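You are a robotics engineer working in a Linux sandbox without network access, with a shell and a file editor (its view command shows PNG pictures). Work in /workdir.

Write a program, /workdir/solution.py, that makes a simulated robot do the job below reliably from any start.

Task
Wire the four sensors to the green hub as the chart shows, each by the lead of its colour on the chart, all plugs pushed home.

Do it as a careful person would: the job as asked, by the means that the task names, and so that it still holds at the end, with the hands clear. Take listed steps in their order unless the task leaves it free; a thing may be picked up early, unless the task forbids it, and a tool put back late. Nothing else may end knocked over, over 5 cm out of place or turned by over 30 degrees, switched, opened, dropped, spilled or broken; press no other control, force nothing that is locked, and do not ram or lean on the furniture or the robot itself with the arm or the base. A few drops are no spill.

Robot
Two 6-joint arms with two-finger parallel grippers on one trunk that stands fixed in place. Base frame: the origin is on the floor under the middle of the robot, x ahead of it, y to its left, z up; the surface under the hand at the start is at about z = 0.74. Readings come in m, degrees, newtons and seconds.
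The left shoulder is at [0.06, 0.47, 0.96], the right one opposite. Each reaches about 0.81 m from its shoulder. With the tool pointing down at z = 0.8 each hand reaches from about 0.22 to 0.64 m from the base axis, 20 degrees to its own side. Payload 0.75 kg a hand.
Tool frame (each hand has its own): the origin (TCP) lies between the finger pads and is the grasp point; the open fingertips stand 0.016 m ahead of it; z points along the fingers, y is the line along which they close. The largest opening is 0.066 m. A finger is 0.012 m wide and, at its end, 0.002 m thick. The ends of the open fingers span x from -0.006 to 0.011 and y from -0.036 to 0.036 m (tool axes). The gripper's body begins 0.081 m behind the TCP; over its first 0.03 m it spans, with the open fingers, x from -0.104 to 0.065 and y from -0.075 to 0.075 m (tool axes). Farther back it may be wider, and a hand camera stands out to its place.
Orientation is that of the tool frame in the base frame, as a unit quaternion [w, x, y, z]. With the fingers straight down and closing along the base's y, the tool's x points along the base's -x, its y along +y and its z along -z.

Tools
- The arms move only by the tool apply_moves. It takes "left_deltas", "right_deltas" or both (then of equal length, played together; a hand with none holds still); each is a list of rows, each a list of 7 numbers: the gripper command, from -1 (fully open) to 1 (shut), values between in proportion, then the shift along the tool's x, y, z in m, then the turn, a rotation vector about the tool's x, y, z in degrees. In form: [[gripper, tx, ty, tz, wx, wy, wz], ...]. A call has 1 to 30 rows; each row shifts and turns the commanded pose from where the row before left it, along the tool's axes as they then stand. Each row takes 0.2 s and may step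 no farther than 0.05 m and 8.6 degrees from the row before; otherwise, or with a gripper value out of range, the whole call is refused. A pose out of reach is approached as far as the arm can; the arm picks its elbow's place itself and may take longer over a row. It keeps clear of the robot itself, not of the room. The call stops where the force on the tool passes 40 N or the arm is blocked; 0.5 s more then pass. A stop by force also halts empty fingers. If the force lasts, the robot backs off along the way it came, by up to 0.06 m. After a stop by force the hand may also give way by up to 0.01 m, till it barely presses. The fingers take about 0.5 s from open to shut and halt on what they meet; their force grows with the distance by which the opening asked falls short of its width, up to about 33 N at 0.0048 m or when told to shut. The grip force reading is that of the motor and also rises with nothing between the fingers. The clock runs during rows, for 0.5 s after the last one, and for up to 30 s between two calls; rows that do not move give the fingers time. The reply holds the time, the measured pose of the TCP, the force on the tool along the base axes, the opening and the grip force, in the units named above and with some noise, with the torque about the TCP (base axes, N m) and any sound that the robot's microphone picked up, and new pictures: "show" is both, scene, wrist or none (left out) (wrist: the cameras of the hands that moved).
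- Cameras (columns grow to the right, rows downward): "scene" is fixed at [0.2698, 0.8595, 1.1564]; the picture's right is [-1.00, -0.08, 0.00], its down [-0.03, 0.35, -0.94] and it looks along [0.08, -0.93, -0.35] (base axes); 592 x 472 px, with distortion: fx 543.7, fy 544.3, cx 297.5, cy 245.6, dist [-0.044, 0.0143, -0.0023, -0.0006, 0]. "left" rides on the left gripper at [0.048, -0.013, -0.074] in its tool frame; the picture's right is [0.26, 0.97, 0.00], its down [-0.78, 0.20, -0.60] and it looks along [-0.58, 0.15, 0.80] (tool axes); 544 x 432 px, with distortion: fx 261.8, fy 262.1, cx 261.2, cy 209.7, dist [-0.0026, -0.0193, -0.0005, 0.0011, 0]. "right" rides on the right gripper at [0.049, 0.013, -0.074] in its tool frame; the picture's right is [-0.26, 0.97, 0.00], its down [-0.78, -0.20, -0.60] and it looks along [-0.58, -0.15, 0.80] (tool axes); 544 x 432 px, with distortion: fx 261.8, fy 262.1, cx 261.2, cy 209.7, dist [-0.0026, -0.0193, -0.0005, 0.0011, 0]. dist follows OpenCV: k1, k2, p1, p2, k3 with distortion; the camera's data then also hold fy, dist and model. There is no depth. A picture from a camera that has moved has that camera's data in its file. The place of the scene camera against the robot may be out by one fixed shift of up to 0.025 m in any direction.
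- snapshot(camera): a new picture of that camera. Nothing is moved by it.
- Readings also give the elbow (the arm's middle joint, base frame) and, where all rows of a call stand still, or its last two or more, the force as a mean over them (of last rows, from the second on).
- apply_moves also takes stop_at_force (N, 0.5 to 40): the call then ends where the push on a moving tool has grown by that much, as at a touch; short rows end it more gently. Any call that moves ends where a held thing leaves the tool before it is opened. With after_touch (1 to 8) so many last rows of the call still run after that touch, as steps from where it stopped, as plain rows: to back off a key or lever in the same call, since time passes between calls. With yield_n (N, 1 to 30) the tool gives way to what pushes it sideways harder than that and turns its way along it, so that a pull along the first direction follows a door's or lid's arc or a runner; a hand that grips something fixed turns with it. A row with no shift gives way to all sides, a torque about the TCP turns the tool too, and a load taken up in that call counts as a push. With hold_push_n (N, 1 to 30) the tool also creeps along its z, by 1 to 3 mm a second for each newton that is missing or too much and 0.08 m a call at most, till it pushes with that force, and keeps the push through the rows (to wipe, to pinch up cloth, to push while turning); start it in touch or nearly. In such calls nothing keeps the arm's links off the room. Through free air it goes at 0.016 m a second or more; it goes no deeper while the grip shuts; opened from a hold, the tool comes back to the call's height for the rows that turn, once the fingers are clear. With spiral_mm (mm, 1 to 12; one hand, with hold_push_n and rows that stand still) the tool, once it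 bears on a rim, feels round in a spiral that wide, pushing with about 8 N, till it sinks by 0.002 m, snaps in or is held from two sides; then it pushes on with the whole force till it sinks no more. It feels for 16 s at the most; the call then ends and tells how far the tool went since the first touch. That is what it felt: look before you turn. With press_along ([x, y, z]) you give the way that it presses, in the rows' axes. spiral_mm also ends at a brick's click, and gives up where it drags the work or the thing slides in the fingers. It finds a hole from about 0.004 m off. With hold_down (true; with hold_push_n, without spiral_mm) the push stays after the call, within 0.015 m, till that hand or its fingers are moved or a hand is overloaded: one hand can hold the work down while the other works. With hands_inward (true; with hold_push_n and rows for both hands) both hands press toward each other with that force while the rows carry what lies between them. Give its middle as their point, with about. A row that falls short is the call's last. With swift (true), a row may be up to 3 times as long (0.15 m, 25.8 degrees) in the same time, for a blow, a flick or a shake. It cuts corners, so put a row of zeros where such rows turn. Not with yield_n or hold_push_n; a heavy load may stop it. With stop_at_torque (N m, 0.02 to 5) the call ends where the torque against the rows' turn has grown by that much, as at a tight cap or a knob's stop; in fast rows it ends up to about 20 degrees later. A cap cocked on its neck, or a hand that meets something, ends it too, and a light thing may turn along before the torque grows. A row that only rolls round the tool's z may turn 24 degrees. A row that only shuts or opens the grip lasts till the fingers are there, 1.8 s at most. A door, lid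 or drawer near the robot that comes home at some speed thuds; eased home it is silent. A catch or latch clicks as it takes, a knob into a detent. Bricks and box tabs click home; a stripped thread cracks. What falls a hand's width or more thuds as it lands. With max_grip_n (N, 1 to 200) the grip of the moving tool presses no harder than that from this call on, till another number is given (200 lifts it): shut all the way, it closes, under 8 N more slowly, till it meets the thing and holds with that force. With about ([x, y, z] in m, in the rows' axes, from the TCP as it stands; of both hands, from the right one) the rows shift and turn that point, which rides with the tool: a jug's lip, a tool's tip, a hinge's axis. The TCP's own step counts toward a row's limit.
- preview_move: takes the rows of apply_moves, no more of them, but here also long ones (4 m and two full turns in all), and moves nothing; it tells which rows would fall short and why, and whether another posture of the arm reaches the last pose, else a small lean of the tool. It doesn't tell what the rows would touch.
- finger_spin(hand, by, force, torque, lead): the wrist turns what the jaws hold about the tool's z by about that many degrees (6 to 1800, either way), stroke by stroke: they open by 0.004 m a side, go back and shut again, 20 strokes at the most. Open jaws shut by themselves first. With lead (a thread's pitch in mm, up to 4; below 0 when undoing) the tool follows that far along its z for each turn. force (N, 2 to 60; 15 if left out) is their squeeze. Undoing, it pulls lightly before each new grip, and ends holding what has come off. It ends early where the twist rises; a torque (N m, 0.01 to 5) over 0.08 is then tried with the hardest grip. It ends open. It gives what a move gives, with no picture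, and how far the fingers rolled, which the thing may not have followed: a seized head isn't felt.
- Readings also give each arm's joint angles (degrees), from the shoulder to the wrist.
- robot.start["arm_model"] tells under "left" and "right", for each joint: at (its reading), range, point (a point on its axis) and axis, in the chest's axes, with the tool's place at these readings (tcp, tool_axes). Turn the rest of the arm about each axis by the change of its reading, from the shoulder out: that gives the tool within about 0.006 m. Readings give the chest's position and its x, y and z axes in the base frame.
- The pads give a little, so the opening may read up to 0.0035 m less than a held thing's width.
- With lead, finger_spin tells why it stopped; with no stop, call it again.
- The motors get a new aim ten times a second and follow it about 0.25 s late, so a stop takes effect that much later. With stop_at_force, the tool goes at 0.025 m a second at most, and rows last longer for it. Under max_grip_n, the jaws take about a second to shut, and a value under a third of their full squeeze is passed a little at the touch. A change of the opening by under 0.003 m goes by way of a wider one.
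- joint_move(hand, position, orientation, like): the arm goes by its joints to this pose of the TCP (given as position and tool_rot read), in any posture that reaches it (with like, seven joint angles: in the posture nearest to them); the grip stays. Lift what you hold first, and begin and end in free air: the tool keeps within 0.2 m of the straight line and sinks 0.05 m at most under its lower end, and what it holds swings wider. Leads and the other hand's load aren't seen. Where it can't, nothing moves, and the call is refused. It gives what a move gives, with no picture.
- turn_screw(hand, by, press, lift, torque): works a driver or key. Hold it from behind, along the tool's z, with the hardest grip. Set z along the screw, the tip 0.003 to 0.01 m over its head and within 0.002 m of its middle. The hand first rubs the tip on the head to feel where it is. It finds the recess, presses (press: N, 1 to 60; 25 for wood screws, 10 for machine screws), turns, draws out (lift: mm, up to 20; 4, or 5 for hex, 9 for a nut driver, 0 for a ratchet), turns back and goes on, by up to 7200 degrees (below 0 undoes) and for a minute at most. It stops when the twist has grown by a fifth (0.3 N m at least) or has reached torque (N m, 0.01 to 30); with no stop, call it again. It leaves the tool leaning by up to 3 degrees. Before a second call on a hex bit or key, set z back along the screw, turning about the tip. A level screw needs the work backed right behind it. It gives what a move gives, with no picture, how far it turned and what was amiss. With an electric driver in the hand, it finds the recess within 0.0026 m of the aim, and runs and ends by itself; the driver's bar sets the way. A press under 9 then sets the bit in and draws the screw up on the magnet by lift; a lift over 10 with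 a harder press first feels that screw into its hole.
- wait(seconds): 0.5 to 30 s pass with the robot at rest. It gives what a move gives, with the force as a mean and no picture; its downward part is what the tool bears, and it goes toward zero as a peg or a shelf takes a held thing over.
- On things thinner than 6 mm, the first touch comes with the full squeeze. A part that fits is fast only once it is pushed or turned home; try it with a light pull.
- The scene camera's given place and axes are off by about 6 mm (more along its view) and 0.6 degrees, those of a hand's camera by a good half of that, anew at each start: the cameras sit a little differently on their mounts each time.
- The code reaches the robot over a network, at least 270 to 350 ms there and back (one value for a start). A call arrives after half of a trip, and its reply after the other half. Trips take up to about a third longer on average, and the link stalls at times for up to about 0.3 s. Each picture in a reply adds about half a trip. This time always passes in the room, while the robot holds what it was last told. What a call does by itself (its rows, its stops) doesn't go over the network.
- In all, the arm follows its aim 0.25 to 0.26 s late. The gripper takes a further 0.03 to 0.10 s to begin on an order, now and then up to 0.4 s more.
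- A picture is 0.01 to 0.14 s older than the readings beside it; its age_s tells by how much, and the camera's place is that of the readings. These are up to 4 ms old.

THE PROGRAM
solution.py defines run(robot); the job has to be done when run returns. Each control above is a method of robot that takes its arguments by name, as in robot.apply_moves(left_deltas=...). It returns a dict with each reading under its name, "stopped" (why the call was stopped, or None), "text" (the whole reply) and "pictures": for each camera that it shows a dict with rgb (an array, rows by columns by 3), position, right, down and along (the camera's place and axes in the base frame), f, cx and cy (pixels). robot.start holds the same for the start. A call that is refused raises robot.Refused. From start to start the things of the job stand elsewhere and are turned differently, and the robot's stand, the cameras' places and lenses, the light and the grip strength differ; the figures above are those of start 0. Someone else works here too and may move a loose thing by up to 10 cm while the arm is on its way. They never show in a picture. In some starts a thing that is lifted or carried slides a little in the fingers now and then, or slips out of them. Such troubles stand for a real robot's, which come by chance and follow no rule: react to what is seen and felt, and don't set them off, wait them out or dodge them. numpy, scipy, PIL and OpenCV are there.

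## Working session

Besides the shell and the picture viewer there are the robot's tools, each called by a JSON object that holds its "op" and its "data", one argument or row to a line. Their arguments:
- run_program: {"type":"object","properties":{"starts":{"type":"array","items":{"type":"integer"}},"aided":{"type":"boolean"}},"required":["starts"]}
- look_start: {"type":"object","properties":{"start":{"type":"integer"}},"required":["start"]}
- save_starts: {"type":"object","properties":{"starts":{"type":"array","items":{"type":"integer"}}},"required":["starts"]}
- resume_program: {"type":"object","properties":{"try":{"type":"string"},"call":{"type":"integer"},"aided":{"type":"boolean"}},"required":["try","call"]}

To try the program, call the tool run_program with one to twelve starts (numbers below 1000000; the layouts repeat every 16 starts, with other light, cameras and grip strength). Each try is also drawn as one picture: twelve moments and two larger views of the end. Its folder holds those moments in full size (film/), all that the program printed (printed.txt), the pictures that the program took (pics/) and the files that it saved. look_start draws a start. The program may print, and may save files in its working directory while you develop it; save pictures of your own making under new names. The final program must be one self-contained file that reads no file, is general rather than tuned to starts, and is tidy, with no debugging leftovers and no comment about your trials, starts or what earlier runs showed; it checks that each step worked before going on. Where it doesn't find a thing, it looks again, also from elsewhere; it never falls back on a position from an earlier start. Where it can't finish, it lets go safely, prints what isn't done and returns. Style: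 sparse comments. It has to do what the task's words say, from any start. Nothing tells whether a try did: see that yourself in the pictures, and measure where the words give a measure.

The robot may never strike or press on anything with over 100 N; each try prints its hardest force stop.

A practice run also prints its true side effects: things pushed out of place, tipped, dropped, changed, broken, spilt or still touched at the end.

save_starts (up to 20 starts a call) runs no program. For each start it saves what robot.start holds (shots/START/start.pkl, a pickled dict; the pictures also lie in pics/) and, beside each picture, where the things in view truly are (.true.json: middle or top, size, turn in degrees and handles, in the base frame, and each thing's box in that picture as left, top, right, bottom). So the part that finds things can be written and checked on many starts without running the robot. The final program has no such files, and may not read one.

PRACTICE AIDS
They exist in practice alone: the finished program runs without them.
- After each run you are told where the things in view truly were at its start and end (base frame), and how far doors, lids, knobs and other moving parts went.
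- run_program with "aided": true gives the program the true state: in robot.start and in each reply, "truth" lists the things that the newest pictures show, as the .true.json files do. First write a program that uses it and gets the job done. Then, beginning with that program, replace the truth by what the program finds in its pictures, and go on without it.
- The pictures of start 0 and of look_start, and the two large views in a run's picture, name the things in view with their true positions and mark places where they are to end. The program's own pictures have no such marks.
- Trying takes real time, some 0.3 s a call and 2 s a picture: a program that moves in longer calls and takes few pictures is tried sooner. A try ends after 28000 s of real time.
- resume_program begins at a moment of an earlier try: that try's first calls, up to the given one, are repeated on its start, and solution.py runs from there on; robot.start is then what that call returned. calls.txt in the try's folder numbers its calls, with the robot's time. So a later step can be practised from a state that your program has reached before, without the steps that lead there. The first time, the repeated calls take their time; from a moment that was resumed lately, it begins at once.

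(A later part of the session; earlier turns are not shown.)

```bash
cd /workdir && cat src/35_hand.py src/00_head.py && cat dev/dbg.py dev/drop.py dev/build.sh dev/sum.sh
```

```text
class Trouble(Exception):
    """A step that did not work."""


class Hand(Arm):
    """An arm that knows where its tool truly is on the bench, from what its camera has seen of the rail."""

    # Unknowns: joint zeros, camera mount (shift, turn), base on the bench (x, y, z, yaw).
    SPREAD = np.r_[0.01, 0.006, 0.008, 0.04, 0.04, 0.05, [0.0007] * 3, [0.004] * 3, 0.02, 0.02, 0.004, 0.04]
    SCATTER = np.r_[[0.001] * 3, [0.005] * 3]
    # A joint trails its command by BIAS + SLACK (degrees) while it turns up, by BIAS - SLACK while it turns down.
    BIAS = np.array([0, -0.6, 0.05, -0.2, -0.2, 0])
    SLACK = np.array([0.15, 1.2, 0.45, 0.35, 0.25, 0.4])
    STIFFNESS = np.array([150, 300, 380, 50, 100, 30])

    def __init__(self, robot, side, bench):
        super().__init__(robot, side)
        self.lens, self.gauged = self.mount, False
        self.sights, self.held = [], None
        self.bias, self.way = self.BIAS.copy(), np.zeros(6)
        self.rebase(inv(bench))
        self.gauge(View(robot.start['pictures'][side]))

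    def gauge(self, view):
        lens = fit_mount(view, self.mount, self.width)
        if lens is not None:
            self.lens, self.gauged = lens, True
            self.adopt(self.errors)

    def rebase(self, base):
        self.base0 = base
        self.adopt(np.zeros(len(self.SPREAD)))

    def find_rail(self, view):
        """Places the base by a first close picture, in which one hub port is easily taken for the next."""
        def matches(base):
            fit = fit_rail(view, base @ view.T, 36, True)
            return len(fit[2]) if fit else 0

        view.T = self.chain(self.q)[0] @ self.eye
        guesses = (self.base0, inv(rail_guess([view])))
        self.rebase(max((shifted(base, y=y) for base in guesses for y in (0, -0.042, 0.042)), key=matches))

    def adopt(self, x):
        self.errors = x
        self.zeros = np.degrees(x[:6])
        self.eye = self.lens @ step(x[6:12])
        self.base = step(np.r_[x[12:15], 0, 0, x[15]]) @ self.base0
        self.local = np.eye(4)

    def true_chain(self, q):
        T, axes, points = self.chain(q + self.zeros)
        B = self.local @ self.base
        return B @ T, axes @ B[:3, :3].T, apply(B, points)

    def tool(self):
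        return self.true_chain(self.q)[0]

    def learn(self, q, T, info):
        weight = np.linalg.inv(np.linalg.inv(info + np.eye(6)) + np.diag(self.SCATTER ** 2))
        self.sights = self.sights[:12] + self.sights[12:][-15:] + [(q, inv(T), np.linalg.cholesky(weight).T)]

        def misfit(x):
            self.adopt(x)
            D = np.array([Ti @ self.base @ self.chain(q + self.zeros)[0] @ self.eye for q, Ti, _ in self.sights])
            d = np.c_[D[:, :3, 3], rotvec(D[:, :3, :3])]
            return np.r_[np.concatenate([s[2] @ e for s, e in zip(self.sights, d)]), x / self.SPREAD]

        self.adopt(least_squares(misfit, self.errors, x_scale=self.SPREAD, loss='soft_l1', f_scale=2, max_nfev=6).x)

    def see(self):
        """The newest picture of this hand, placed on the bench by the rail where it shows."""
        if self.side not in (self.reply.get('pictures') or {}):
            self.drive(show='wrist')
        view = View(self.reply['pictures'][self.side])
        if not self.gauged and self.width > 0.06:
            self.gauge(view)
        q = self.solve(view.T @ inv(self.mount), self.q)
        if q is not None and np.abs(q - self.q).max() < 1:
            self.q = q
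        free = finger_free(view, self.lens, self.width)
        view.clear = free.copy()
        if not self.sights:
            self.find_rail(view)
        view.T = self.tool() @ self.eye
        if self.held is not None:
            hide_plug(view, self.tool() @ self.held)
        rough = len(self.sights) < 2
        fit = fit_rail(view, view.T, 36 if rough else 16, rough)
        needed = 170 if not self.sights else 100 if rough else 28 if self.held is None else 20
        view.anchored = fit is not None and len(fit[2]) >= needed
        if view.anchored and not rough:
            # The fewer edges a fit rests on, the less it may differ from what was expected.
            middle = EDGE_P[fit[2]].mean(0)
            view.anchored = np.linalg.norm(apply(view.T @ inv(fit[0]), middle) - middle) < 0.0003 * len(fit[2])
        if view.anchored:
            T, info, view.edges = fit
            self.local = np.eye(4)
            self.learn(self.q, T, info)
            guess = self.tool() @ self.eye
            view.T = guess @ step(np.linalg.solve(info + np.diag(1 / self.SCATTER ** 2), info @ gap(guess, T)))
            self.local = view.T @ inv(guess)
        view.clear = free
        return view

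    def joints(self, T, q=None):
        """Joint angles for the tool pose T, sought from q or from the usual posture; None if out of reach."""
        if q is None:
            waist = -self.sign * heading(T[:3, 3] - apply(self.base, self.points[0]))
            q = np.array([waist, 30, 90, 0, 45, waist + self.sign * self.angles(T)[0]])
        q = self.solve(T, np.clip(q, self.low, self.high), self.true_chain)
        return None if q is None or self.room(q) < 0 else q

    def angles(self, T):
        """Yaw, pitch and roll of a tool pose, with the yaw in the range through which the wrist turns."""
        yaw, roll, pitch = Rot.from_matrix(T[:3, :3] @ DOWN).as_euler('ZXY', degrees=True)
        return np.array([wrap(yaw + 45 * self.sign) - 45 * self.sign, -pitch, -roll])

    def room(self, q):
        """Degrees left before a joint's end or a stretched elbow or wrist."""
        return min((q - self.low).min() - 3, (self.high - q).min() - 3, q[2] - 20, q[4] - 5)

    def route(self, poses):
        """Joint angles along the way through the poses: a straight one where the arm can follow it."""
        q, path = self.q, []
        for A, B in zip((self.tool(), *poses), poses):
            shift, swing = B[:3, 3] - A[:3, 3], self.angles(B) - self.angles(A)
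            n = int(max(np.linalg.norm(shift) / 0.02, np.abs(swing).max() / 6)) + 1
            for t in np.arange(1, n + 1) / n:
                found = self.joints(pose(A[:3, 3] + t * shift, *(self.angles(A) + t * swing)), q)
                if found is not None:
                    path.append(q := found)
        if found is None:
            path.append(self.joints(poses[-1]))
        if path[-1] is None:
            raise Trouble(f'the {self.side} hand cannot reach {poses[-1][:3, 3].round(3)}')
        return path

    def go(self, *poses, free=True, **options):
        """Moves the tool through the poses, commanding each joint as far ahead as it trails."""
        q0, orders = self.q, []
        for q in self.route(poses):
            self.way = np.where(np.abs(q - q0) > 0.03, np.sign(q - q0), self.way)
            orders += [p + self.bias + self.way * self.SLACK for p in ((q,) if orders else (q0, q))]
            q0 = q
        if not self.drive(orders, **options):
            raise Trouble(f'the {self.side} hand was stopped: {self.reply["stopped"] or "out of reach"}')
        if free:
            gain = 1.0 if len(orders) > 5 else 0.6
            self.bias = np.clip(self.bias + gain * (q0 - self.q), self.BIAS - 1.2, self.BIAS + 1.2)

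    def brace(self, T):
        """Takes up each joint's slack for a slow move toward T."""
        q = self.solve(T, self.q, self.true_chain)
        if q is not None:
            self.way = np.where(np.abs(q - self.q) > 0.2, np.sign(q - self.q), self.way)

    def press(self, T, force, point, **options):
        """Commands the pose T and, beyond it, as much as the soft joints need to exert force at point."""
        q = self.solve(T, self.q, self.true_chain)
        if q is None:
            raise Trouble(f'the {self.side} hand cannot reach {T[:3, 3].round(3)}')
        _, axes, points = self.true_chain(q)
        torque = np.cross(axes, point - points) @ force
        goal = q + self.bias + self.way * self.SLACK + np.degrees(torque / self.STIFFNESS)
        return self.drive([np.clip(goal, self.low + 0.5, self.high - 0.5)], ease=False, **options)

    def ahead(self, x, y, z, yaw=0, pitch=0, roll=0):
        """A pose at x and z on the bench and at y from the robot's middle toward this hand's side."""
        return pose([x, apply(self.base, [0.42, self.sign * y, TABLE_Z])[1], z], self.sign * yaw, pitch, self.sign * roll)

    def travel(self, T, **options):
        """Goes to T over the plugs and in front of the rail."""
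        ends = []
        for P in (self.tool(), T):
            up = shifted(P, z=max(TRAVEL_Z - P[2, 3], 0))
            ends.append([up, shifted(up, x=min(TRAVEL_X - P[0, 3], 0))])
        self.go(*ends[0], *ends[1][::-1], T, **options)

    def park(self):
        self.travel(self.base @ pose([0.3, self.sign * 0.37, 0.98]), hold=0, ease=False, free=False)

    def grasp(self, opening, hold=4, **options):
        self.opening = opening
        self.drive(hold=hold, **options)

    def spans(self, widths):
        return widths[0] < self.width < widths[1]

    def let_go(self, opening=0.03):
        self.grasp(opening)
        self.held = None
        self.go(self.tool() @ frame(p=[0, 0, -0.03]), free=False, hold=0, ease=False)
from collections import Counter
from contextlib import contextmanager
from dataclasses import dataclass
from itertools import permutations, product

import cv2
import numpy as np
from scipy.ndimage import map_coordinates
from scipy.optimize import least_squares
from scipy.spatial.transform import Rotation as Rot

EX, EY, EZ = np.eye(3)
TABLE_Z = 0.74


def unit(v):
    return v / (np.linalg.norm(v, axis=-1, keepdims=True) + 1e-12)


def turn(axis, degrees):
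    return Rot.from_rotvec(np.asarray(axis) * np.radians(degrees)).as_matrix()


def rotvec(R):
    return Rot.from_matrix(R).as_rotvec()


def frame(R=np.eye(3), p=(0, 0, 0)):
    T = np.eye(4)
    T[:3, :3], T[:3, 3] = R, p
    return T


def inv(T):
    return frame(T[:3, :3].T, -T[:3, :3].T @ T[:3, 3])


def apply(T, P):
    return np.asarray(P) @ T[:3, :3].T + T[:3, 3]


def step(x):
    """The frame of a shift x[:3] and a rotation vector x[3:]."""
    return frame(Rot.from_rotvec(x[3:]).as_matrix(), x[:3])


def gap(A, B):
    """Shift and rotation vector from frame A to frame B, in A's axes."""
    D = inv(A) @ B
    return np.r_[D[:3, 3], rotvec(D[:3, :3])]


def heading(v):
    return np.degrees(np.arctan2(v[1], v[0]))


def wrap(degrees):
    return (degrees + 180) % 360 - 180



# ---- development hooks
import pickle as _pickle, time as _time, traceback as _tb
np.set_printoptions(precision=1, suppress=True, linewidth=190)
_LOG = open('dbg.txt', 'w', buffering=1); _VIEWS = []; _CALLS = []; _T0 = _time.time()
def dbg(*a): print(f'[{len(_CALLS):3d} {_time.time()-_T0:4.0f}s]', *a, file=_LOG)
class Recorder:
    def __init__(s, robot): s.robot, s.start, s.Refused = robot, robot.start, robot.Refused
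    def __getattr__(s, name):
        f = getattr(s.robot, name)
        def call(**kw):
            r = f(**kw); _CALLS.append((name, kw, {k: v for k, v in r.items() if k != 'pictures'}))
            if r.get('heard') or r.get('stopped'): dbg('   !!', r.get('heard'), r.get('stopped'))
            return r
        return call
def _wrap(cls, name, before=None, after=None):
    f = getattr(cls, name)
    def g(self, *a, **k):
        if before: before(self, *a, **k)
        r = f(self, *a, **k)
        if after: after(r, self, *a, **k)
        return r
    setattr(cls, name, g)
def _pp(T): return f'{T[:3,3]*1e3} h{heading(T[:,0]):.0f} el{np.degrees(T[2,0]):.0f}'
def _seen(v, h, *a, **k):
    pic = dict(h.reply['pictures'][h.side]); pic['rgb'] = cv2.imencode('.png', np.asarray(pic['rgb'], np.uint8))[1]
    v.no = len(_VIEWS)
    _VIEWS.append(dict(pic=pic, T=v.T, eye=h.eye, lens=h.lens, width=h.width, truth=h.reply.get('truth'), q=h.q, side=h.side, held=h.held, base=h.base, tool=h.tool(), call=len(_CALLS), edges=v.edges if v.anchored else None))
    dbg(f'   view {v.no} {h.side} edges', v.anchored and len(v.edges), 'corr', (v.T[:3,3] - (inv(h.local) @ v.T)[:3,3]) * 1e3)
_wrap(Hand, 'see', after=_seen)
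def _went(r, h, *P, **k):
    T = P[-1]; dbg('   go', T[:3,3]*1e3, h.angles(T), 'err', (h.tool()[:3,3]-T[:3,3])*1e3, np.degrees(gap(T, h.tool())[3:]), 'F', h.force, 'w', round(h.width*1e3,1))
_wrap(Hand, 'go', after=_went)
def _pressed(r, h, T, F, pt, **k):
    dbg('   press', round(F[0],1), 'tip', (apply(h.tool() @ h.held, TIP*EX) - pt)*1e3, 'F', h.force)
_wrap(Hand, 'press', after=_pressed)
def _noted(r, b, v, colours=LEADS):
    dbg('      plugs', '; '.join(f'{c[0]}{"*" if p.view is v else ""} {p.T[0,3]*1e3:.0f},{p.T[1,3]*1e3:.0f} h{heading(p.T[:,0]):.0f} t{p.trust:.1f}' for c in colours for p in b.loose[c]))
_wrap(Bench, 'note', after=_noted)
def _doing(m):
    g = m and m.grip
    dbg('PLAN', m and f"{m.kind} {m.hand.side[0]} {m.plug.colour} {m.plug.T[0,3]*1e3:.0f},{m.plug.T[1,3]*1e3:.0f} h{heading(m.plug.T[:,0]):.0f} f{m.plug.fails}{'H' * m.plug.hidden} y{m.y*1e3:.0f}", f'p{g.pitch} r{g.roll} a{g.along*1e3:.0f} o{g.opening*1e3:.0f}' if g else '')
_wrap(Hand, 'grasp', after=lambda r, h, *a, **k: dbg('   grasp', a[0], 'w', round(h.width*1e3,1)))
def _refitted(r, j, h, v, colour, *a, **k):
    T = h.tool() @ h.held; _VIEWS[v.no]['fit'] = (colour, T)
    dbg('      held', h.held[:3,3]*1e3, f'pitch {np.degrees(np.arctan2(h.held[2,0], -h.held[0,0])):.1f}', 'tip', apply(T, TIP*EX)*1e3 - [0,0,SOCKET_Z*1e3], f'h{heading(T[:,0]):.1f} el{np.degrees(T[2,0]):.1f}')
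_wrap(Job, 'refit', after=_refitted)
_wrap(Job, 'inspect', after=lambda r, j, y, v: dbg('   INSPECT', y, r and round(r*1e3,1)))
_wrap(Job, 'search', before=lambda j, c: dbg('SEARCH', c, j.searches[c]))
_wrap(Bench, 'hidden_end', after=lambda T, b, c, d: dbg('   HIDDEN', c, T is not None and _pp(T)))
_wrap(Job, 'tug_pose', after=lambda r, j, h, p: dbg('   tugpose', r[0][:3,3]*1e3, h.angles(r[0]), 'to', np.round((r[1][-1] @ r[0])[:3,3]*1e3), h.angles(r[1][-1] @ r[0])))
_wrap(Job, 'carry_out', before=lambda j, m: _doing(m))
for _n in ('reseat', 'pick', 'lay', 'recover', 'survey', 'push', 'read_chart'):
    _wrap(Job, _n, before=lambda *a, _n=_n, **k: dbg(' ' + _n))
_print = print
def print(*a, **k):
    _print(*a, **k)
    if 'file' not in k: dbg('PRINT', *a)
_run = run
def run(robot):
    try: _run(Recorder(robot))
    except Exception: dbg(_tb.format_exc()); raise
    finally:
        dbg('END'); _pickle.dump((_VIEWS, _CALLS), open('views.pkl', 'wb'))

# ---- fault injection: the free end of each anchored lead is once let go beyond the table's edge
_DROP = set(LEADS)
_carry = Job.carry_out
def _drop(self, move):
    c = move.plug.colour
    if c not in _DROP or not self.bench.anchors(c) or move.kind == 'tug': return _carry(self, move)
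    h = move.hand; self.use(h); self.pick(move); _DROP.discard(c)
    y = self.bench.anchors(c)[0]; yaw, pitch, _ = h.angles(h.tool())
    for yy in (y - 0.08 * np.sign(y), y, y - 0.12 * np.sign(y), y + 0.05 * np.sign(y)):
        T = pose([-0.305, yy, 0.03], h.sign * -100, 5)
        if h.joints(T) is not None: break
    h.go(shifted(h.tool(), z=0.03), shifted(T, z=0.05), T); h.let_go(); self.planner.last = None
    raise Trouble(f'(dropped {c})')
Job.carry_out = _drop
#!/bin/bash
cd /workdir; cat src/*.py "$@" > solution.py
#!/bin/bash
grep -E "PLAN|SEARCH|HIDDEN|PRINT|!!|END|reseat|Error" /workdir/runs/$1/dbg.txt | grep -v "snap None" | sed -E 's/\[ *([0-9]+) +[0-9]+s\] */\1 /; s/PLAN //; s/PRINT the /  # /; s/ plug is no longer where it was seen/ GONE/; s/the fingers did not close on//' | cut -c1-${2:-90}
```

```bash
cd /workdir && cat src/30_arm.py src/38_grip.py src/39_bench.py
```

```text
# ---------------------------------------------------------------- the arms

DOWN = np.diag([-1.0, 1, -1])
OPEN = 0.066
TRAVEL_Z, TRAVEL_X = 0.08, -0.075


def pose(p, yaw=0.0, pitch=0.0, roll=0.0):
    """Tool frame: fingers down, camera behind; pitch tips the fingers ahead, roll leans the wrist to the left."""
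    return frame(turn(EZ, yaw) @ turn(EX, -roll) @ turn(EY, -pitch) @ DOWN, p)


class Arm:
    """Kinematics and commands of one arm, in the base frame as its motors read it."""

    def __init__(self, robot, side):
        self.robot, self.side, self.sign = robot, side, 1 if side == 'left' else -1
        start = robot.start
        model = start['arm_model'][side]
        self.used = [i for i, a in enumerate(model['axis']) if np.linalg.norm(a) > 0.5]
        chest = frame(np.array(start['chest axes']).T, start['chest position'])
        self.at = np.array(model['at'])[self.used]
        self.low, self.high = np.array(model['range'])[self.used].T
        self.axes = unit(np.array(model['axis'])[self.used] @ chest[:3, :3].T)
        self.points = apply(chest, np.array(model['point'])[self.used])
        self.home = chest @ frame(Rot.from_matrix(np.array(model['tool_axes']).T).as_matrix(), model['tcp'])
        self.cross = np.array([np.cross(np.eye(3), a) for a in self.axes])
        self.sounds = Counter()
        self.read(start)
        self.cmd = self.q.copy()
        self.opening = self.width
        self.mount = inv(self.chain(self.q)[0]) @ View(start['pictures'][side]).T

    def chain(self, q):
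        """Tool frame, joint axes and points on them at joint angles q."""
        a = np.radians(q - self.at)[:, None, None]
        turns = np.eye(3) + np.sin(a) * self.cross + (1 - np.cos(a)) * self.cross @ self.cross
        R, t, axes, points = np.eye(3), np.zeros(3), np.empty((6, 3)), np.empty((6, 3))
        for i, (o, M) in enumerate(zip(self.points, turns)):
            axes[i], points[i] = R @ self.axes[i], R @ o + t
            t, R = t + R @ (o - M @ o), R @ M
        return frame(R, t) @ self.home, axes, points

    def solve(self, goal, q, model=None):
        """Joint angles near q that put the tool at goal, or None."""
        q = np.array(q, float)
        for _ in range(30):
            T, axes, points = (model or self.chain)(q)
            e = np.r_[goal[:3, 3] - T[:3, 3], 0.2 * rotvec(goal[:3, :3] @ T[:3, :3].T)]
            if np.abs(e).max() < 2e-5:
                return q
            J = np.vstack([np.cross(axes, T[:3, 3] - points).T, 0.2 * axes.T])
            d = np.degrees(np.linalg.solve(J.T @ J + 1e-6 * np.eye(6), J.T @ e))
            q = np.clip(q + d * min(1, 25 / np.abs(d).max()), self.low, self.high)
        return None

    def read(self, reply):
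        s = self.side
        w, x, y, z = reply[s + '_tool_rot']
        T = frame(Rot.from_quat([x, y, z, w]).as_matrix(), reply[s + '_position'])
        coarse = np.array(reply[s + '_joint angles'])[self.used]
        fine = self.solve(T, coarse)
        self.q = coarse if fine is None or np.abs(fine - coarse).max() > 1 else fine
        self.force = np.array(reply[s + '_wrist_force'])
        self.width = reply[s + '_grip_width']
        self.reply = reply
        self.sounds.update(word for word in ('snap', 'pop') if word in str(reply.get('heard')))

    def drive(self, path=(), hold=1, ease=True, **options):
        """Sends the commanded joints through the given angles. False if the robot stopped short."""
        qs = [self.cmd]
        for q in path:
            qs += list(np.linspace(qs[-1], q, int(np.abs(q - qs[-1]).max() / 4) + 2)[1:])
        Ts = [self.chain(q)[0] for q in qs]
        gaps = np.reshape([gap(A, B) for A, B in zip(Ts, Ts[1:])], (-1, 2, 3))
        run = np.r_[0, np.cumsum((np.linalg.norm(gaps, axis=2) / [0.04, 0.12]).max(1) + 1e-6)]
        # Slowing to the end keeps the joints from coasting past their usual lag.
        marks, stride = [run[-1]], 0.025 if ease else 0.2
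        while marks[0] > 1.3 * stride:
            marks.insert(0, marks[0] - min(stride, max(0.3, 0.55 * marks[0])))
            stride = min(2.2 * stride, 0.9) if ease else stride
        grip, rows, T0 = float(np.clip(1 - 2 * self.opening / OPEN, -1, 1)), [], Ts[0]
        for mark in marks if path else ():
            T = self.chain(np.array([np.interp(mark, run, column) for column in np.transpose(qs)]))[0]
            d, T0 = gap(T0, T), T
            rows.append([grip, *map(float, d[:3]), *map(float, np.degrees(d[3:]))])
        rows += [[grip, 0, 0, 0, 0, 0, 0]] * hold
        for i in range(0, len(rows), 30):
            last = options if i + 30 >= len(rows) else {}
            self.read(self.robot.apply_moves(**{self.side + '_deltas': rows[i:i + 30]}, **last))
            if self.reply['stopped'] or 'out of reach' in self.reply['text']:
                self.cmd = self.q.copy()
                return False
        self.cmd = qs[-1]
        return True

# ---------------------------------------------------------------- ways to hold a plug

HOME_X = 0.010
ROLLS = (0, 10, -10, 18, -18, 26, -26)
PITCHES = (18, 10, 26, 2)
# Finger sections (z, least x, most x, thickness) and corners of the gripper's body, in the tool frame.
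FINGER = np.array([(-0.08, -0.022, 0.015, 0.042), (-0.036, -0.018, 0.021, 0.042), (-0.03, -0.0163, 0.018, 0.02),
                   (-0.005, -0.008, 0.0133, 0.0093), (0.016, -0.001, 0.0093, 0.002)])
FINGER_POINTS = np.array([(a + t * (b - a), s * y, z) for z in np.arange(0.016, -0.08, -0.0065)
                          for a, b, y in [[np.interp(z, FINGER[:, 0], FINGER[:, i]) for i in (1, 2, 3)]]
                          for t in (0, 0.5, 1) for s in (0, 0.5, 1)])
GRIPPER_BODY = np.array([(x, s * y, -0.081) for x, y in ((0.065, 0.04), (0.03, 0.075), (-0.03, 0.075), (-0.104, 0.03))
                         for s in (-1, 0, 1)])
ROBOT_BOX = (-1, 0.17, -1, 1, 0, 0.88)


def gripper(T, opening, tips=False):
    """Points on the gripper at T, or on its fingertips alone."""
    P = np.vstack([finger_points(FINGER_POINTS, s, opening) for s in (-1, 1)] + [GRIPPER_BODY])
    return apply(T, P[P[:, 2] > -0.005] if tips else P)


def box_distance(P, boxes):
    boxes = np.array(boxes)
    d = np.maximum(boxes[:, ::2] - P[:, None], P[:, None] - boxes[:, 1::2])
    return (np.linalg.norm(np.maximum(d, 0), axis=2) + np.minimum(d.max(2), 0)).min()


def clearance(T, opening, seated):
    """Least distance from the gripper at T to the rail and to the plugs seated at the given y."""
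    plugs = [box for y in seated for box in ((-0.048, 0, y - 0.008, y + 0.008, 0.034, 0.051),
                                             (-0.066, 0, y - 0.003, y + 0.003, 0.037, 0.046))]
    return box_distance(gripper(T, opening), RAIL_BOXES + plugs)


class Grip:
    """A way to take a plug or a cable off the table, with the lowest fingertip corner just above it."""

    def __init__(self, pitch, roll, along=0.0, opening=0.028, radius=RADIUS):
        self.pitch, self.roll, self.along, self.opening = pitch, roll, along, opening
        p, r = np.radians([pitch, roll])
        tips = 0.11 * radius + 0.0051 * abs(np.sin(p)) * np.cos(r) + radius * abs(np.sin(r))
        self.depth = (radius - tips) / (np.cos(p) * np.cos(r))
        self.held = frame(turn(EY, pitch) @ DOWN, [0.0042, 0, 0.016 - self.depth]) @ frame(p=[-along, 0, 0])

    def tool(self, thing):
        return thing @ frame(turn(EX, -self.roll)) @ inv(self.held)


def socket_pose(y, x, roll=0.0):
    """Frame of a plug in line with the socket at y, with its tip at x."""
    return frame(turn(EX, -roll), [x - TIP, y, SOCKET_Z])


def shifted(T, x=0.0, y=0.0, z=0.0):
    return frame(p=[x, y, z]) @ T


def above(T, height):
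    """The tool pose T drawn back along the fingers till it is that much higher."""
    return T @ frame(p=[0, 0, height / T[2, 2]])


def level(plug):
    return plug_frame([plug[0, 3], plug[1, 3], RADIUS], [plug[0, 0], plug[1, 0], 0])



# ---------------------------------------------------------------- what lies on the bench

class Plug:
    """A loose plug; a hidden one stands for the place where its cable goes out of sight."""

    def __init__(self, colour, T, score, view, hidden=False):
        self.colour, self.T, self.view, self.hidden, self.fails = colour, T, view, hidden, 0
        self.range = np.linalg.norm(T[:3, 3] - view.T[:3, 3])
        self.trust = score - self.range

    def distance(self, other):
        return np.linalg.norm(self.T[:2, 3] - other.T[:2, 3])


class Bench:
    """What the cameras have shown of the loose plugs and of the cables round them."""

    CELL, CORNER, SHAPE = 0.002, np.array([TABLE_EDGE + 0.002, -0.4]), (128, 400)
    STRIDE, BENDS = 0.004, np.radians([0, -3, 3, -8, 8, -15, 15])

    def __init__(self, rail):
        self.rail, self.seated, self.loose = rail, {}, {colour: [] for colour in LEADS}
        rows, cols = np.indices(self.SHAPE)
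        self.cells = np.dstack([self.CORNER[0] + rows * self.CELL, self.CORNER[1] + cols * self.CELL,
                                np.full(self.SHAPE, 0.003)])
        self.maps = {colour: np.zeros(self.SHAPE, np.float32) for colour in LEADS}

    def anchors(self, colour):
        return [y for y, lead in self.seated.items() if lead == colour]

    def missing(self, colour):
        return 2 - len(self.anchors(colour))

    def tether(self, colour, p):
        """How far a point is from where the cable leaves the lead's seated plug; 0 if neither end is seated."""
        return max((np.hypot(p[..., 0] + 0.05, p[..., 1] - y) for y in self.anchors(colour)), default=0)

    def plugs(self):
        return [p for colour in LEADS for p in self.loose[colour][:self.missing(colour)]]

    def lost(self):
        return [colour for colour in LEADS if self.missing(colour) and not self.loose[colour]]

    def note(self, view, colours=LEADS):
        """Takes in a picture: the plugs in it, and the absence of those that it should show."""
        for y in self.seated:
            hide_plug(view, socket_pose(y, HOME_X))

        def plain(P, reach):
            depth = apply(inv(view.T), P)[..., 2]
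            on_table = (P[..., 0] > TABLE_EDGE - 0.008) & (apply(self.rail, P)[..., 0] > ROBOT_BOX[1] + 0.015)
            return on_table & (depth > 0.04) & (depth < reach) & (sample(view.clear, view.project(P), 0) > 0)

        def allowed(P):
            return (P[:, 0] < -0.008) & (np.abs(P[:, 1]) < 0.5) & plain(P, 0.4)

        for colour in filter(self.missing, colours):
            found = [Plug(colour, T, score, view) for score, T in find_plugs(view, colour, allowed) if score > 1.35]
            kept = []
            for old in (p for p in self.loose[colour] if not (p.hidden and found)):
                shown = plain(apply(old.T, np.outer([0, -0.03, 0.03], EX)), 0.28)
                twin = min((p for p in found if old.distance(p) < 0.016), key=old.distance, default=None)
                if twin is None and shown[0] and not old.hidden:
                    T, share = fit_plug(view, colour, old.T, LYING, spans=(8, 5, 3, 2))
                    if share > 0.55 and all(np.linalg.norm(T[:3, 3] - p.T[:3, 3]) > 0.016 for p in found):
                        found.append(twin := Plug(colour, T, 0.8 + share, view))
                if twin:
                    twin.fails = old.fails
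                    if old.trust > twin.trust and twin.range > 0.22:
                        twin.T, twin.trust = old.T, old.trust
                    continue
                old.trust -= 0.45 * (shown.all() and not old.hidden)
                if old.trust > 0.7:
                    kept.append(old)
            self.loose[colour] = sorted(found + kept, key=lambda p: -p.trust)[:self.missing(colour) + 1]
        shown = plain(self.cells, 0.25)
        uv = view.project(self.cells[shown])
        for colour in LEADS:
            self.maps[colour][shown] = sample(view.lead(colour), uv)

    def forget(self, plug):
        self.loose[plug.colour] = [p for p in self.loose[plug.colour] if p.distance(plug) > 0.01]

    def stir(self, colour):
        """Drops all that is known of a lead that is being moved."""
        self.loose[colour] = []
        self.maps[colour][:] = 0

    def paint(self, P, colours=LEADS):
        """How far the table at each of these points is covered by leads of these colours."""
        uv = (P[..., 1::-1] - self.CORNER[::-1]) / self.CELL
        return np.max([sample(self.maps[colour], uv) for colour in colours], 0)

    def crowding(self, P, but=None):
        """Least distance from these points to the surface of another loose plug."""
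        gaps = [1.0]
        for other in self.plugs():
            if other is not but:
                Q = apply(inv(other.T), P)
                gaps.append(np.hypot(Q[:, 0] - np.clip(Q[:, 0], -0.012, 0.026), np.hypot(Q[:, 1], Q[:, 2])).min() - RADIUS)
        return min(gaps)

    def follow(self, colour, starts, length):
        """The likeliest run of a cable on from any of the starts, as rows of x, y and heading in radians."""
        paths = np.array(starts)[:, None]
        scores, best = np.zeros(len(paths)), (0, paths[0])
        for _ in range(int(length / self.STRIDE)):
            a = paths[:, -1, 2:] + self.BENDS
            way = np.dstack([np.cos(a), np.sin(a)])
            P, aside = paths[:, -1:, :2] + self.STRIDE * way, way[..., ::-1] * [1, -1]
            core, flanks = (self.paint(np.array([P + d * aside, P - d * aside]), [colour]) for d in (0.001, 0.01))
            gain = core.mean(0) - 0.9 * flanks.max(0) - 0.3 * (1 - self.paint(P)) - 0.05 - 9 * self.BENDS ** 2
            scores, ends = (scores[:, None] + gain).ravel(), np.dstack([P, a]).reshape(-1, 3)
            order = np.argsort(-scores)
            keep = order[np.sort(np.unique(np.round(ends[order] / [0.002, 0.002, 0.1]), axis=0, return_index=True)[1])[:300]]
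            paths, scores = np.concatenate([paths[keep // len(self.BENDS)], ends[keep, None]], 1), scores[keep]
            best = max(best, (scores[0], paths[0]), key=lambda b: b[0])
            if scores[0] < best[0] - 4:
                break
        return best[1]

    def trace(self, plug):
        """Places where the cable behind a plug shows: the length to there and a frame with x toward the plug."""
        back = np.radians(heading(-plug.T[:, 0]))
        starts = [(*apply(level(plug.T), (-0.018, y, 0))[:2], back + a) for y in np.arange(-4, 5, 2) / 1000 for a in (0, -0.2, 0.2)]
        path, places = self.follow(plug.colour, starts, 0.19), []
        for i in range(3, len(path) - 2, 3):
            T = plug_frame([*path[i, :2], CABLE], np.r_[path[i - 2, :2] - path[i + 2, :2], 0])
            if self.paint(path[i - 2:i + 3], [plug.colour]).mean() > 0.5:
                places.append((0.018 + i * self.STRIDE, T))
        return places

    def overhang(self, colour):
        """The frame, with x outward, of the place where a cable runs over the table's edge; or None."""
        run, slopes, ys = np.meshgrid(np.linspace(0.002, 0.022, 11), np.linspace(-1, 1, 11), self.cells[0, :, 1], indexing='ij')
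        P = np.stack([TABLE_EDGE + run, ys + slopes * run, np.full(run.shape, CABLE)], -1)
        fit = sum(self.paint(P + d * EY, [colour]).mean(0) for d in (-0.001, 0, 0.001)) / 3
        i, k = np.unravel_index(fit.argmax(), fit.shape)
        return plug_frame(P[3, i, k], P[0, i, k] - P[-1, i, k]) if fit[i, k] > 0.6 else None

    def hidden_end(self, colour, dice):
        """A plug's frame at an end of some piece of a cable, where a plug may be hidden or hang; or None."""
        spots, ends = self.cells[(self.maps[colour] > 0.7) & (self.tether(colour, self.cells) < 0.4)][:, :2], []
        body = np.stack(np.meshgrid(np.linspace(-0.012, 0.012, 9), np.linspace(-0.006, 0.006, 5), 0), -1).reshape(-1, 3)
        for _ in range(5 if len(spots) else 0):
            starts = [(*p, a) for p in dice.choice(spots, 40) for a in np.radians(np.arange(0, 360, 15))]
            path = self.follow(colour, [self.follow(colour, starts, 0.3)[-1] + (0, 0, np.pi)], 0.4)[:, :2]
            for run in (path, path[::-1]) if len(path) > 12 else ():
                T = plug_frame([*run[-2], RADIUS], np.r_[run[-1] - run[-6], 0])
                covered = max(self.paint(apply(T, body + x * EX)).mean() for x in np.linspace(-0.015, 0.025, 9))
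                likely = max(covered, T[0, 3] < TABLE_EDGE + 0.015) + 3 * min(self.tether(colour, T[:3, 3]), 0.18)
                ends.append((likely + 0.3 * dice.random(), T))
            spots = spots[np.linalg.norm(spots[:, None] - path, axis=2).min(1) > 0.012]
            if len(spots) < 20:
                break
        return max(ends, key=lambda end: end[0], default=(0, None))[1]
```

```bash
cd /workdir && cat src/40_plan.py; ls runs | tail -30; dev/sum.sh 023_start62 | tail -50
```

```text
# ---------------------------------------------------------------- choosing the next move

@dataclass
class Move:
    """'connect' puts the plug into the socket at y; 'relay' and 'tug' bring it to where it can be taken for that."""
    kind: str
    plug: Plug
    y: float
    hand: Hand = None
    grip: Grip = None


class Planner:
    """Weighs grips, sockets and resting places; every choice comes as a tuple with its cost first."""

    NONE = (np.inf, None)

    def __init__(self, hands, bench):
        self.hands, self.bench = hands, bench
        self.misses, self.tries = Counter(), {colour: Counter() for colour in LEADS}
        self.dice, self.last = np.random.default_rng(0), None

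    def whim(self, plug):
        """A random cost that grows with the troubles a lead has given, so that other ways get tried."""
        return self.dice.random() * (plug.fails + 0.3 * sum(self.tries[plug.colour].values()))

    def strain(self, hand, poses, opening, socket=None):
        """Cost of some poses of the gripper by how near they come to obstacles and to the arm's limits."""
        seated = [y for y in self.bench.seated if y != socket]
        free = min(min(clearance(T, opening, seated), box_distance(gripper(inv(hand.base) @ T, opening), [ROBOT_BOX]))
                   for T in poses)
        if free < 0.002:
            return np.inf
        q, room, elbow = None, 90, 90
        for T in poses:
            q = hand.joints(T, q)
            if q is None:
                return np.inf
            room, elbow = min(room, hand.room(q)), min(elbow, q[2])
        return max(0.008 - free, 0) * 300 + max(6 - room, 0) / 3 + (socket is not None) * max(65 - elbow, 0) / 4

    def finger_room(self, thing, grip, plug):
        """Cost of a grip on a plug or its cable by what lies where the fingers have to go, or between them."""
        xs = grip.along + np.linspace(-0.008, 0.008, 5)
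        ys = np.linspace(thing[2, 3] + 0.004, grip.opening / 2 + 0.003, 3)
        beside, between = (apply(thing, list(product(xs, across, [0]))) for across in (np.r_[ys, -ys], (-0.002, 0.002)))
        tips = gripper(grip.tool(thing), grip.opening, tips=True)
        return (max(0.003 - self.bench.crowding(tips, plug), 0) * 800
                + 12 * self.bench.paint(beside).mean() + 8 * self.bench.paint(between, others(plug.colour)).mean())

    def best_grip(self, hand, plug, pitch, kind):
        best, lying = self.NONE, level(plug.T)
        alongs = [a for a in (0, 0.004, -0.004, 0.008) if kind == 'relay' or a <= pitch / 2000]
        for roll in ROLLS:
            cost = abs(roll) / 10 + self.whim(plug)
            if Grip(pitch, roll).depth < (0.0023 if kind == 'relay' else 0.0035) or cost > best[0]:
                continue
            grips = [Grip(pitch, roll, along, opening) for along in alongs for opening in (0.028, 0.024, 0.02)]
            for extra, grip in cheapest((self.finger_room(lying, g, plug) + abs(g.along) * 100
                                         + (0.028 - g.opening) * (80 - 4 * abs(roll)), g) for g in grips)[:3]:
                if cost + extra < best[0]:
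                    T = grip.tool(lying)
                    best = least(best, (cost + extra + self.strain(hand, [T, shifted(T, z=0.05)], grip.opening), grip))
        return best

    def best_roll(self, hand, y, held):
        """The roll of the hand round a plug that it pushes into the socket at y."""
        best = self.NONE
        for roll in ROLLS:
            if abs(roll) / 14 < best[0]:
                poses = [socket_pose(y, x, roll) @ inv(held) for x in (HOME_X + 0.002, -0.045)]
                best = least(best, (abs(roll) / 14 + self.strain(hand, poses, 0.024, y), roll))
        return best

    def seats(self, y):
        """The hands and pitches with which a plug can be pushed into the socket at y."""
        ways = cheapest((self.best_roll(hand, y, Grip(pitch, 0).held)[0] + abs(pitch - 16) / 20
                         + self.misses[y, hand, pitch], hand, pitch) for hand in self.hands for pitch in PITCHES)
        return [(cost - ways[0][0], hand, pitch) for cost, hand, pitch in ways]

    def best_spot(self, hand, plug, held, y, seats):
        """Where to lay a plug down so that it can be taken from there to the socket at y."""
        area = [(a, b, 0) for a in np.linspace(-0.02, 0.035, 12) for b in np.linspace(-0.018, 0.018, 9)]
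        spots = []
        for x in np.arange(-0.10, -0.22, -0.025):
            for side in np.arange(-0.15, 0.151, 0.025):
                p = hand.ahead(x, side, RADIUS)[:3, 3]
                if apply(inv(hand.base), p)[0] < 0.29 or self.bench.tether(plug.colour, p) > 0.3:
                    continue
                for yaw in (0, 25, -25, 50, -50):
                    P = apply(T := frame(turn(EZ, yaw), p), area)
                    spots.append((12 * self.bench.paint(P).mean() + 150 * max(0.015 - self.bench.crowding(P, plug), 0)
                                  + abs(yaw) / 80 + 3 * abs(p[1] - y) + 8 * abs(x + 0.14), T))
        best = self.NONE
        for cost, T in cheapest(spots):
            if cost < best[0] and (cost := cost + self.strain(hand, [T @ inv(held)], 0.03)) < best[0]:
                taking = [self.strain(taker, [Grip(pitch, 0).tool(T)], 0.028) + seat for seat, taker, pitch in seats]
                best = least(best, (cost + min(taking, default=0), T))
        return best

    def best_pull(self, plug, length, at):
        """The moves for a grip on a cable, that length behind the plug, that bring the plug into the open."""
        p, bench, base = plug.T[:3, 3], self.bench, inv(self.hands[0].base)
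        back, stiff = unit((at - p) * [1, 1, 0]), ramp(length, 0.12, 0.04)
        area = np.stack(np.meshgrid(*[np.linspace(-0.02, 0.02, 9)] * 2, 0), -1).reshape(-1, 3)
        limit = max(bench.tether(plug.colour, at) + 0.02, 0 if plug.hidden else 0.31 - length)
        best = self.NONE
        for reach, angle in product((0.04, 0.07, 0.1, 0.13), range(-80, 81, 20)):
            pull = reach * turn(EZ, angle) @ back
            end, there = at + pull, p + stiff * pull + (1 - stiff) * (pull @ back) * back
            if not TABLE_EDGE + 0.03 < end[0] < -0.045 or bench.tether(plug.colour, end) > limit:
                continue
            x, y, _ = apply(base, there)
            cost = (40 * max(there[0] + 0.11, 0) + 40 * max(0.3 - x, 0) + 15 * max(abs(y) - 0.12, 0)
                    + 6 * bench.paint(there + area, others(plug.colour)).mean() + 40 * max(0.055 - np.linalg.norm(there - p), 0)
                    + 60 * max(0.02 - bench.crowding(np.array([end, there]), plug), 0) + 4 * reach + abs(angle) / 150)
            best = least(best, (cost + 0.3 * self.whim(plug), [frame(p=pull + 0.018 * EZ), frame(p=pull)]))
        return best

    def hauls(self, plug, brink):
        """Ways to lift a hanging end back over the table and to lay it down along the rail."""
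        y, radius = self.bench.anchors(plug.colour)[0], self.bench.tether(plug.colour, brink[:3, 3])
        for side, lean, reach in product((-1, 1), (0, 0.04, 0.08), (0.75, 0.5, 0.25)):
            top = (-0.07, y + side * lean, SOCKET_Z + np.sqrt((0.85 * radius) ** 2 - lean ** 2))
            end = (-0.11, y + side * reach * radius, 0.03)
            pull = [frame(turn(EZ, side * yaw), p) @ inv(brink) for yaw, p in ((130, top), (100, end))]
            if side * end[1] < 0.16:
                yield 4 * max(side * y, 0) + 10 * lean + 0.75 - reach + 0.3 * self.whim(plug), brink, pull

    def tugs(self, plug):
        """Places to take the cable behind a plug, each with its cost and its pull."""
        brink = self.bench.overhang(plug.colour) if plug.hidden and self.bench.anchors(plug.colour) else None
        if brink is not None:
            yield from self.hauls(plug, brink)
        for length, place in self.bench.trace(plug):
            cost, pull = self.best_pull(plug, length, place[:3, 3])
            arches = sum(ramp(np.hypot(place[0, 3] + 0.05, place[1, 3] - y), 0.08, 0.03) for y in self.bench.seated)
            yield cost + 12 * length + 2 * arches + self.whim(plug) + 5 * (brink is not None), place, pull

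    def best_tug(self, plug, hands):
        """A hand, its pose on the cable behind a plug, and the pull."""
        ways = []
        for (cost, place, pull), pitch, flip in product(cheapest(self.tugs(plug)), (10, 2, 24, -8), (0, 180)):
            grip, thing = Grip(pitch, 0, opening=0.024, radius=CABLE), place @ frame(turn(EZ, flip))
            ways.append((cost + abs(pitch - 10) / 25 + self.finger_room(thing, grip, plug), grip.tool(thing), pull))
        best = (np.inf, None, None, None)
        for (cost, T, pull), hand in product(cheapest(ways), hands):
            cost += 0.4 * np.linalg.norm(gap(hand.tool(), T)[3:])
            if cost < best[0]:
                poses = [T, shifted(T, z=0.05), *(P @ T for P in pull)]
                best = least(best, (cost + self.strain(hand, poses, 0.024), hand, T, pull))
        return best

    def best_move(self, plug, y, active, barring):
        """The cheapest next move for one plug on its way to the socket at y; barring is an added cost of connecting it."""
        seats, tries = self.seats(y), self.tries[plug.colour]
        ways = [('connect', cost + barring, hand, pitch) for cost, hand, pitch in seats]
        ways += product(['relay'], [3.5], self.hands, (10, 26, 2, -12))
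        moves = [(7 + 1.5 * tries['tug'], Move('tug', plug, y))]
        for kind, extra, hand, pitch in () if plug.hidden else ways:
            extra += 2.5 * plug.fails + 1.5 * tries[kind] + 0.3 * (hand is not active)
            cost, grip = self.best_grip(hand, plug, pitch, kind)
            moves.append((cost + extra, Move(kind, plug, y, hand, grip)))
        for cost, move in cheapest(moves) if seats else ():
            if move.kind == 'tug':
                move.hand = self.best_tug(plug, self.hands)[1]
            if move.hand and (move.kind != 'relay' or self.best_spot(move.hand, plug, move.grip.held, y, seats)[0] < np.inf):
                return cost, move
        return self.NONE

    def twists(self, plug, goes_left):
        """Whether this choice throws a loop into the lead: of two plugs side by side, the left one belongs left."""
        return any(p.colour == plug.colour and 0 < plug.distance(p) < 0.12 and plug.T[:3, 0] @ p.T[:3, 0] > 0.3
                   and (apply(inv(p.T), plug.T[:3, 3])[1] > 0) != goes_left for p in self.bench.plugs())

    def next_move(self, wanted, active):
        """Each lead is first made fast by a short move; the hub is filled last, as its cables bar the way to the table."""
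        best, plugs = self.NONE, self.bench.plugs()
        for plug in plugs:
            x, side = plug.T[:2, 3]
            sockets = [y for y in wanted if wanted[y] == plug.colour and y not in self.bench.seated]
            for y in sockets:
                hub = y in PORTS.values()
                barring = 5 * sum(ramp(abs(p.T[1, 3] - y), 0.09, 0.05) * ramp(p.T[0, 3], -0.11, -0.08)
                                  for p in plugs if p.colour != plug.colour)
                rank = 0.5 * sum(self.tries[plug.colour].values()) - 3 * (self.last == (plug.colour, y))
                if len(sockets) == 2:
                    nearest = min(p.T[0, 3] for p in plugs if p.colour == plug.colour)
                    rank += (25 * (nearest - TABLE_EDGE) - 15 * (x - nearest) + 8 * abs(side - y) + 2 * hub
                             + 5 * self.twists(plug, y == max(sockets)))
                else:
                    rank += 8 - 15 * max(x + 0.12, 0) - 20 * ramp(x - TABLE_EDGE, 0.035, 0.02)
                if rank < best[0]:
                    cost, move = self.best_move(plug, y, active, barring * (x > -0.1))
                    if move and move.kind == 'connect':
                        rank += barring + 8 * (hub and len(sockets) == 1)
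                    best = least(best, (rank + (min(cost, 7) if move else np.inf), move))
        return best[1]


def cheapest(choices):
    return sorted((c for c in choices if c[0] < np.inf), key=lambda c: c[0])


def least(*choices):
    return min(choices, key=lambda c: c[0])
019_start39
019_start40
019_start41
019_start42
019_start43
019_start44
020_start45
020_start46
020_start47
020_start48
020_start49
020_start50
021_start48
021_start52
021_start53
022_start51
022_start53
022_start54
022_start55
022_start56
022_start57
023_start58
023_start59
023_start60
023_start61
023_start62
023_start63
023_start64
023_start65
024_start62
241 connect r black -228,-156 h85 f0 y-21 p26 r0 a0 o28
244   # black GONE
245 connect r black -268,-135 h108 f0 y-21 p26 r0 a0 o28
273 connect l yellow -47,140 h46 f0 y63 p10 r18 a-4 o28
276   # yellow GONE
277 connect l yellow -107,213 h61 f0 y63 p18 r0 a0 o20
289 PRINT a cable lies across the yellow plug
290 tug l yellow -110,207 h56 f3 y63 
298   # fingers do not hold the yellow cable alone
299 tug l yellow -111,206 h57 f3 y63 
303   # yellow cable is not where it was seen
304 SEARCH yellow 1
305 !! None stopped in row 25 (left hand): the force on the tool passed its limit at 40 N 
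305   # left hand was stopped: stopped in row 25 (left hand): the force on the tool passed
306 !! pop None
316   # yellow plug is not in its socket
318 tug l yellow -67,268 h42 f0 y63 
321   # yellow cable cannot be gripped
322 SEARCH yellow 2
330 HIDDEN yellow [-189.2  191.2    7.5] h123 el0
334 connect l yellow -210,33 h-61 f0 y63 p18 r0 a0 o28
338   # yellow GONE
339 relay r yellow -218,14 h-23 f0 y63 p-12 r0 a0 o24
342   # yellow GONE
343 SEARCH yellow 3
347 tug l yellow -53,-66 h-26 f0 y63 
351   # yellow cable is not where it was seen
352 SEARCH yellow 4
361 HIDDEN yellow False
361 SEARCH yellow 5
367 tug r yellow -34,-16 h31 f0 y63 
370   # yellow cable cannot be gripped
371 SEARCH yellow 6
375 relay l yellow -28,70 h-10 f0 y63 p26 r0 a-4 o28
376   # yellow GONE
377 SEARCH yellow 7
385 HIDDEN yellow False
385 SEARCH yellow 8
390 relay r yellow -61,-17 h-1 f0 y63 p26 r0 a4 o24
393   # yellow GONE
394 SEARCH yellow 9
400 connect l yellow -201,10 h19 f0 y63 p18 r0 a0 o28
401   # yellow GONE
402 connect l yellow -119,5 h24 f0 y63 p18 r10 a0 o28
403   # yellow GONE
404 tug r yellow -10,-0 h23 f0 y63 
407   # yellow cable cannot be gripped
420 PRINT Not done: the yellow lead is not plugged into the orange sensor.
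420 PRINT Not done: the yellow lead is not plugged into hub port 1.
420 END
```

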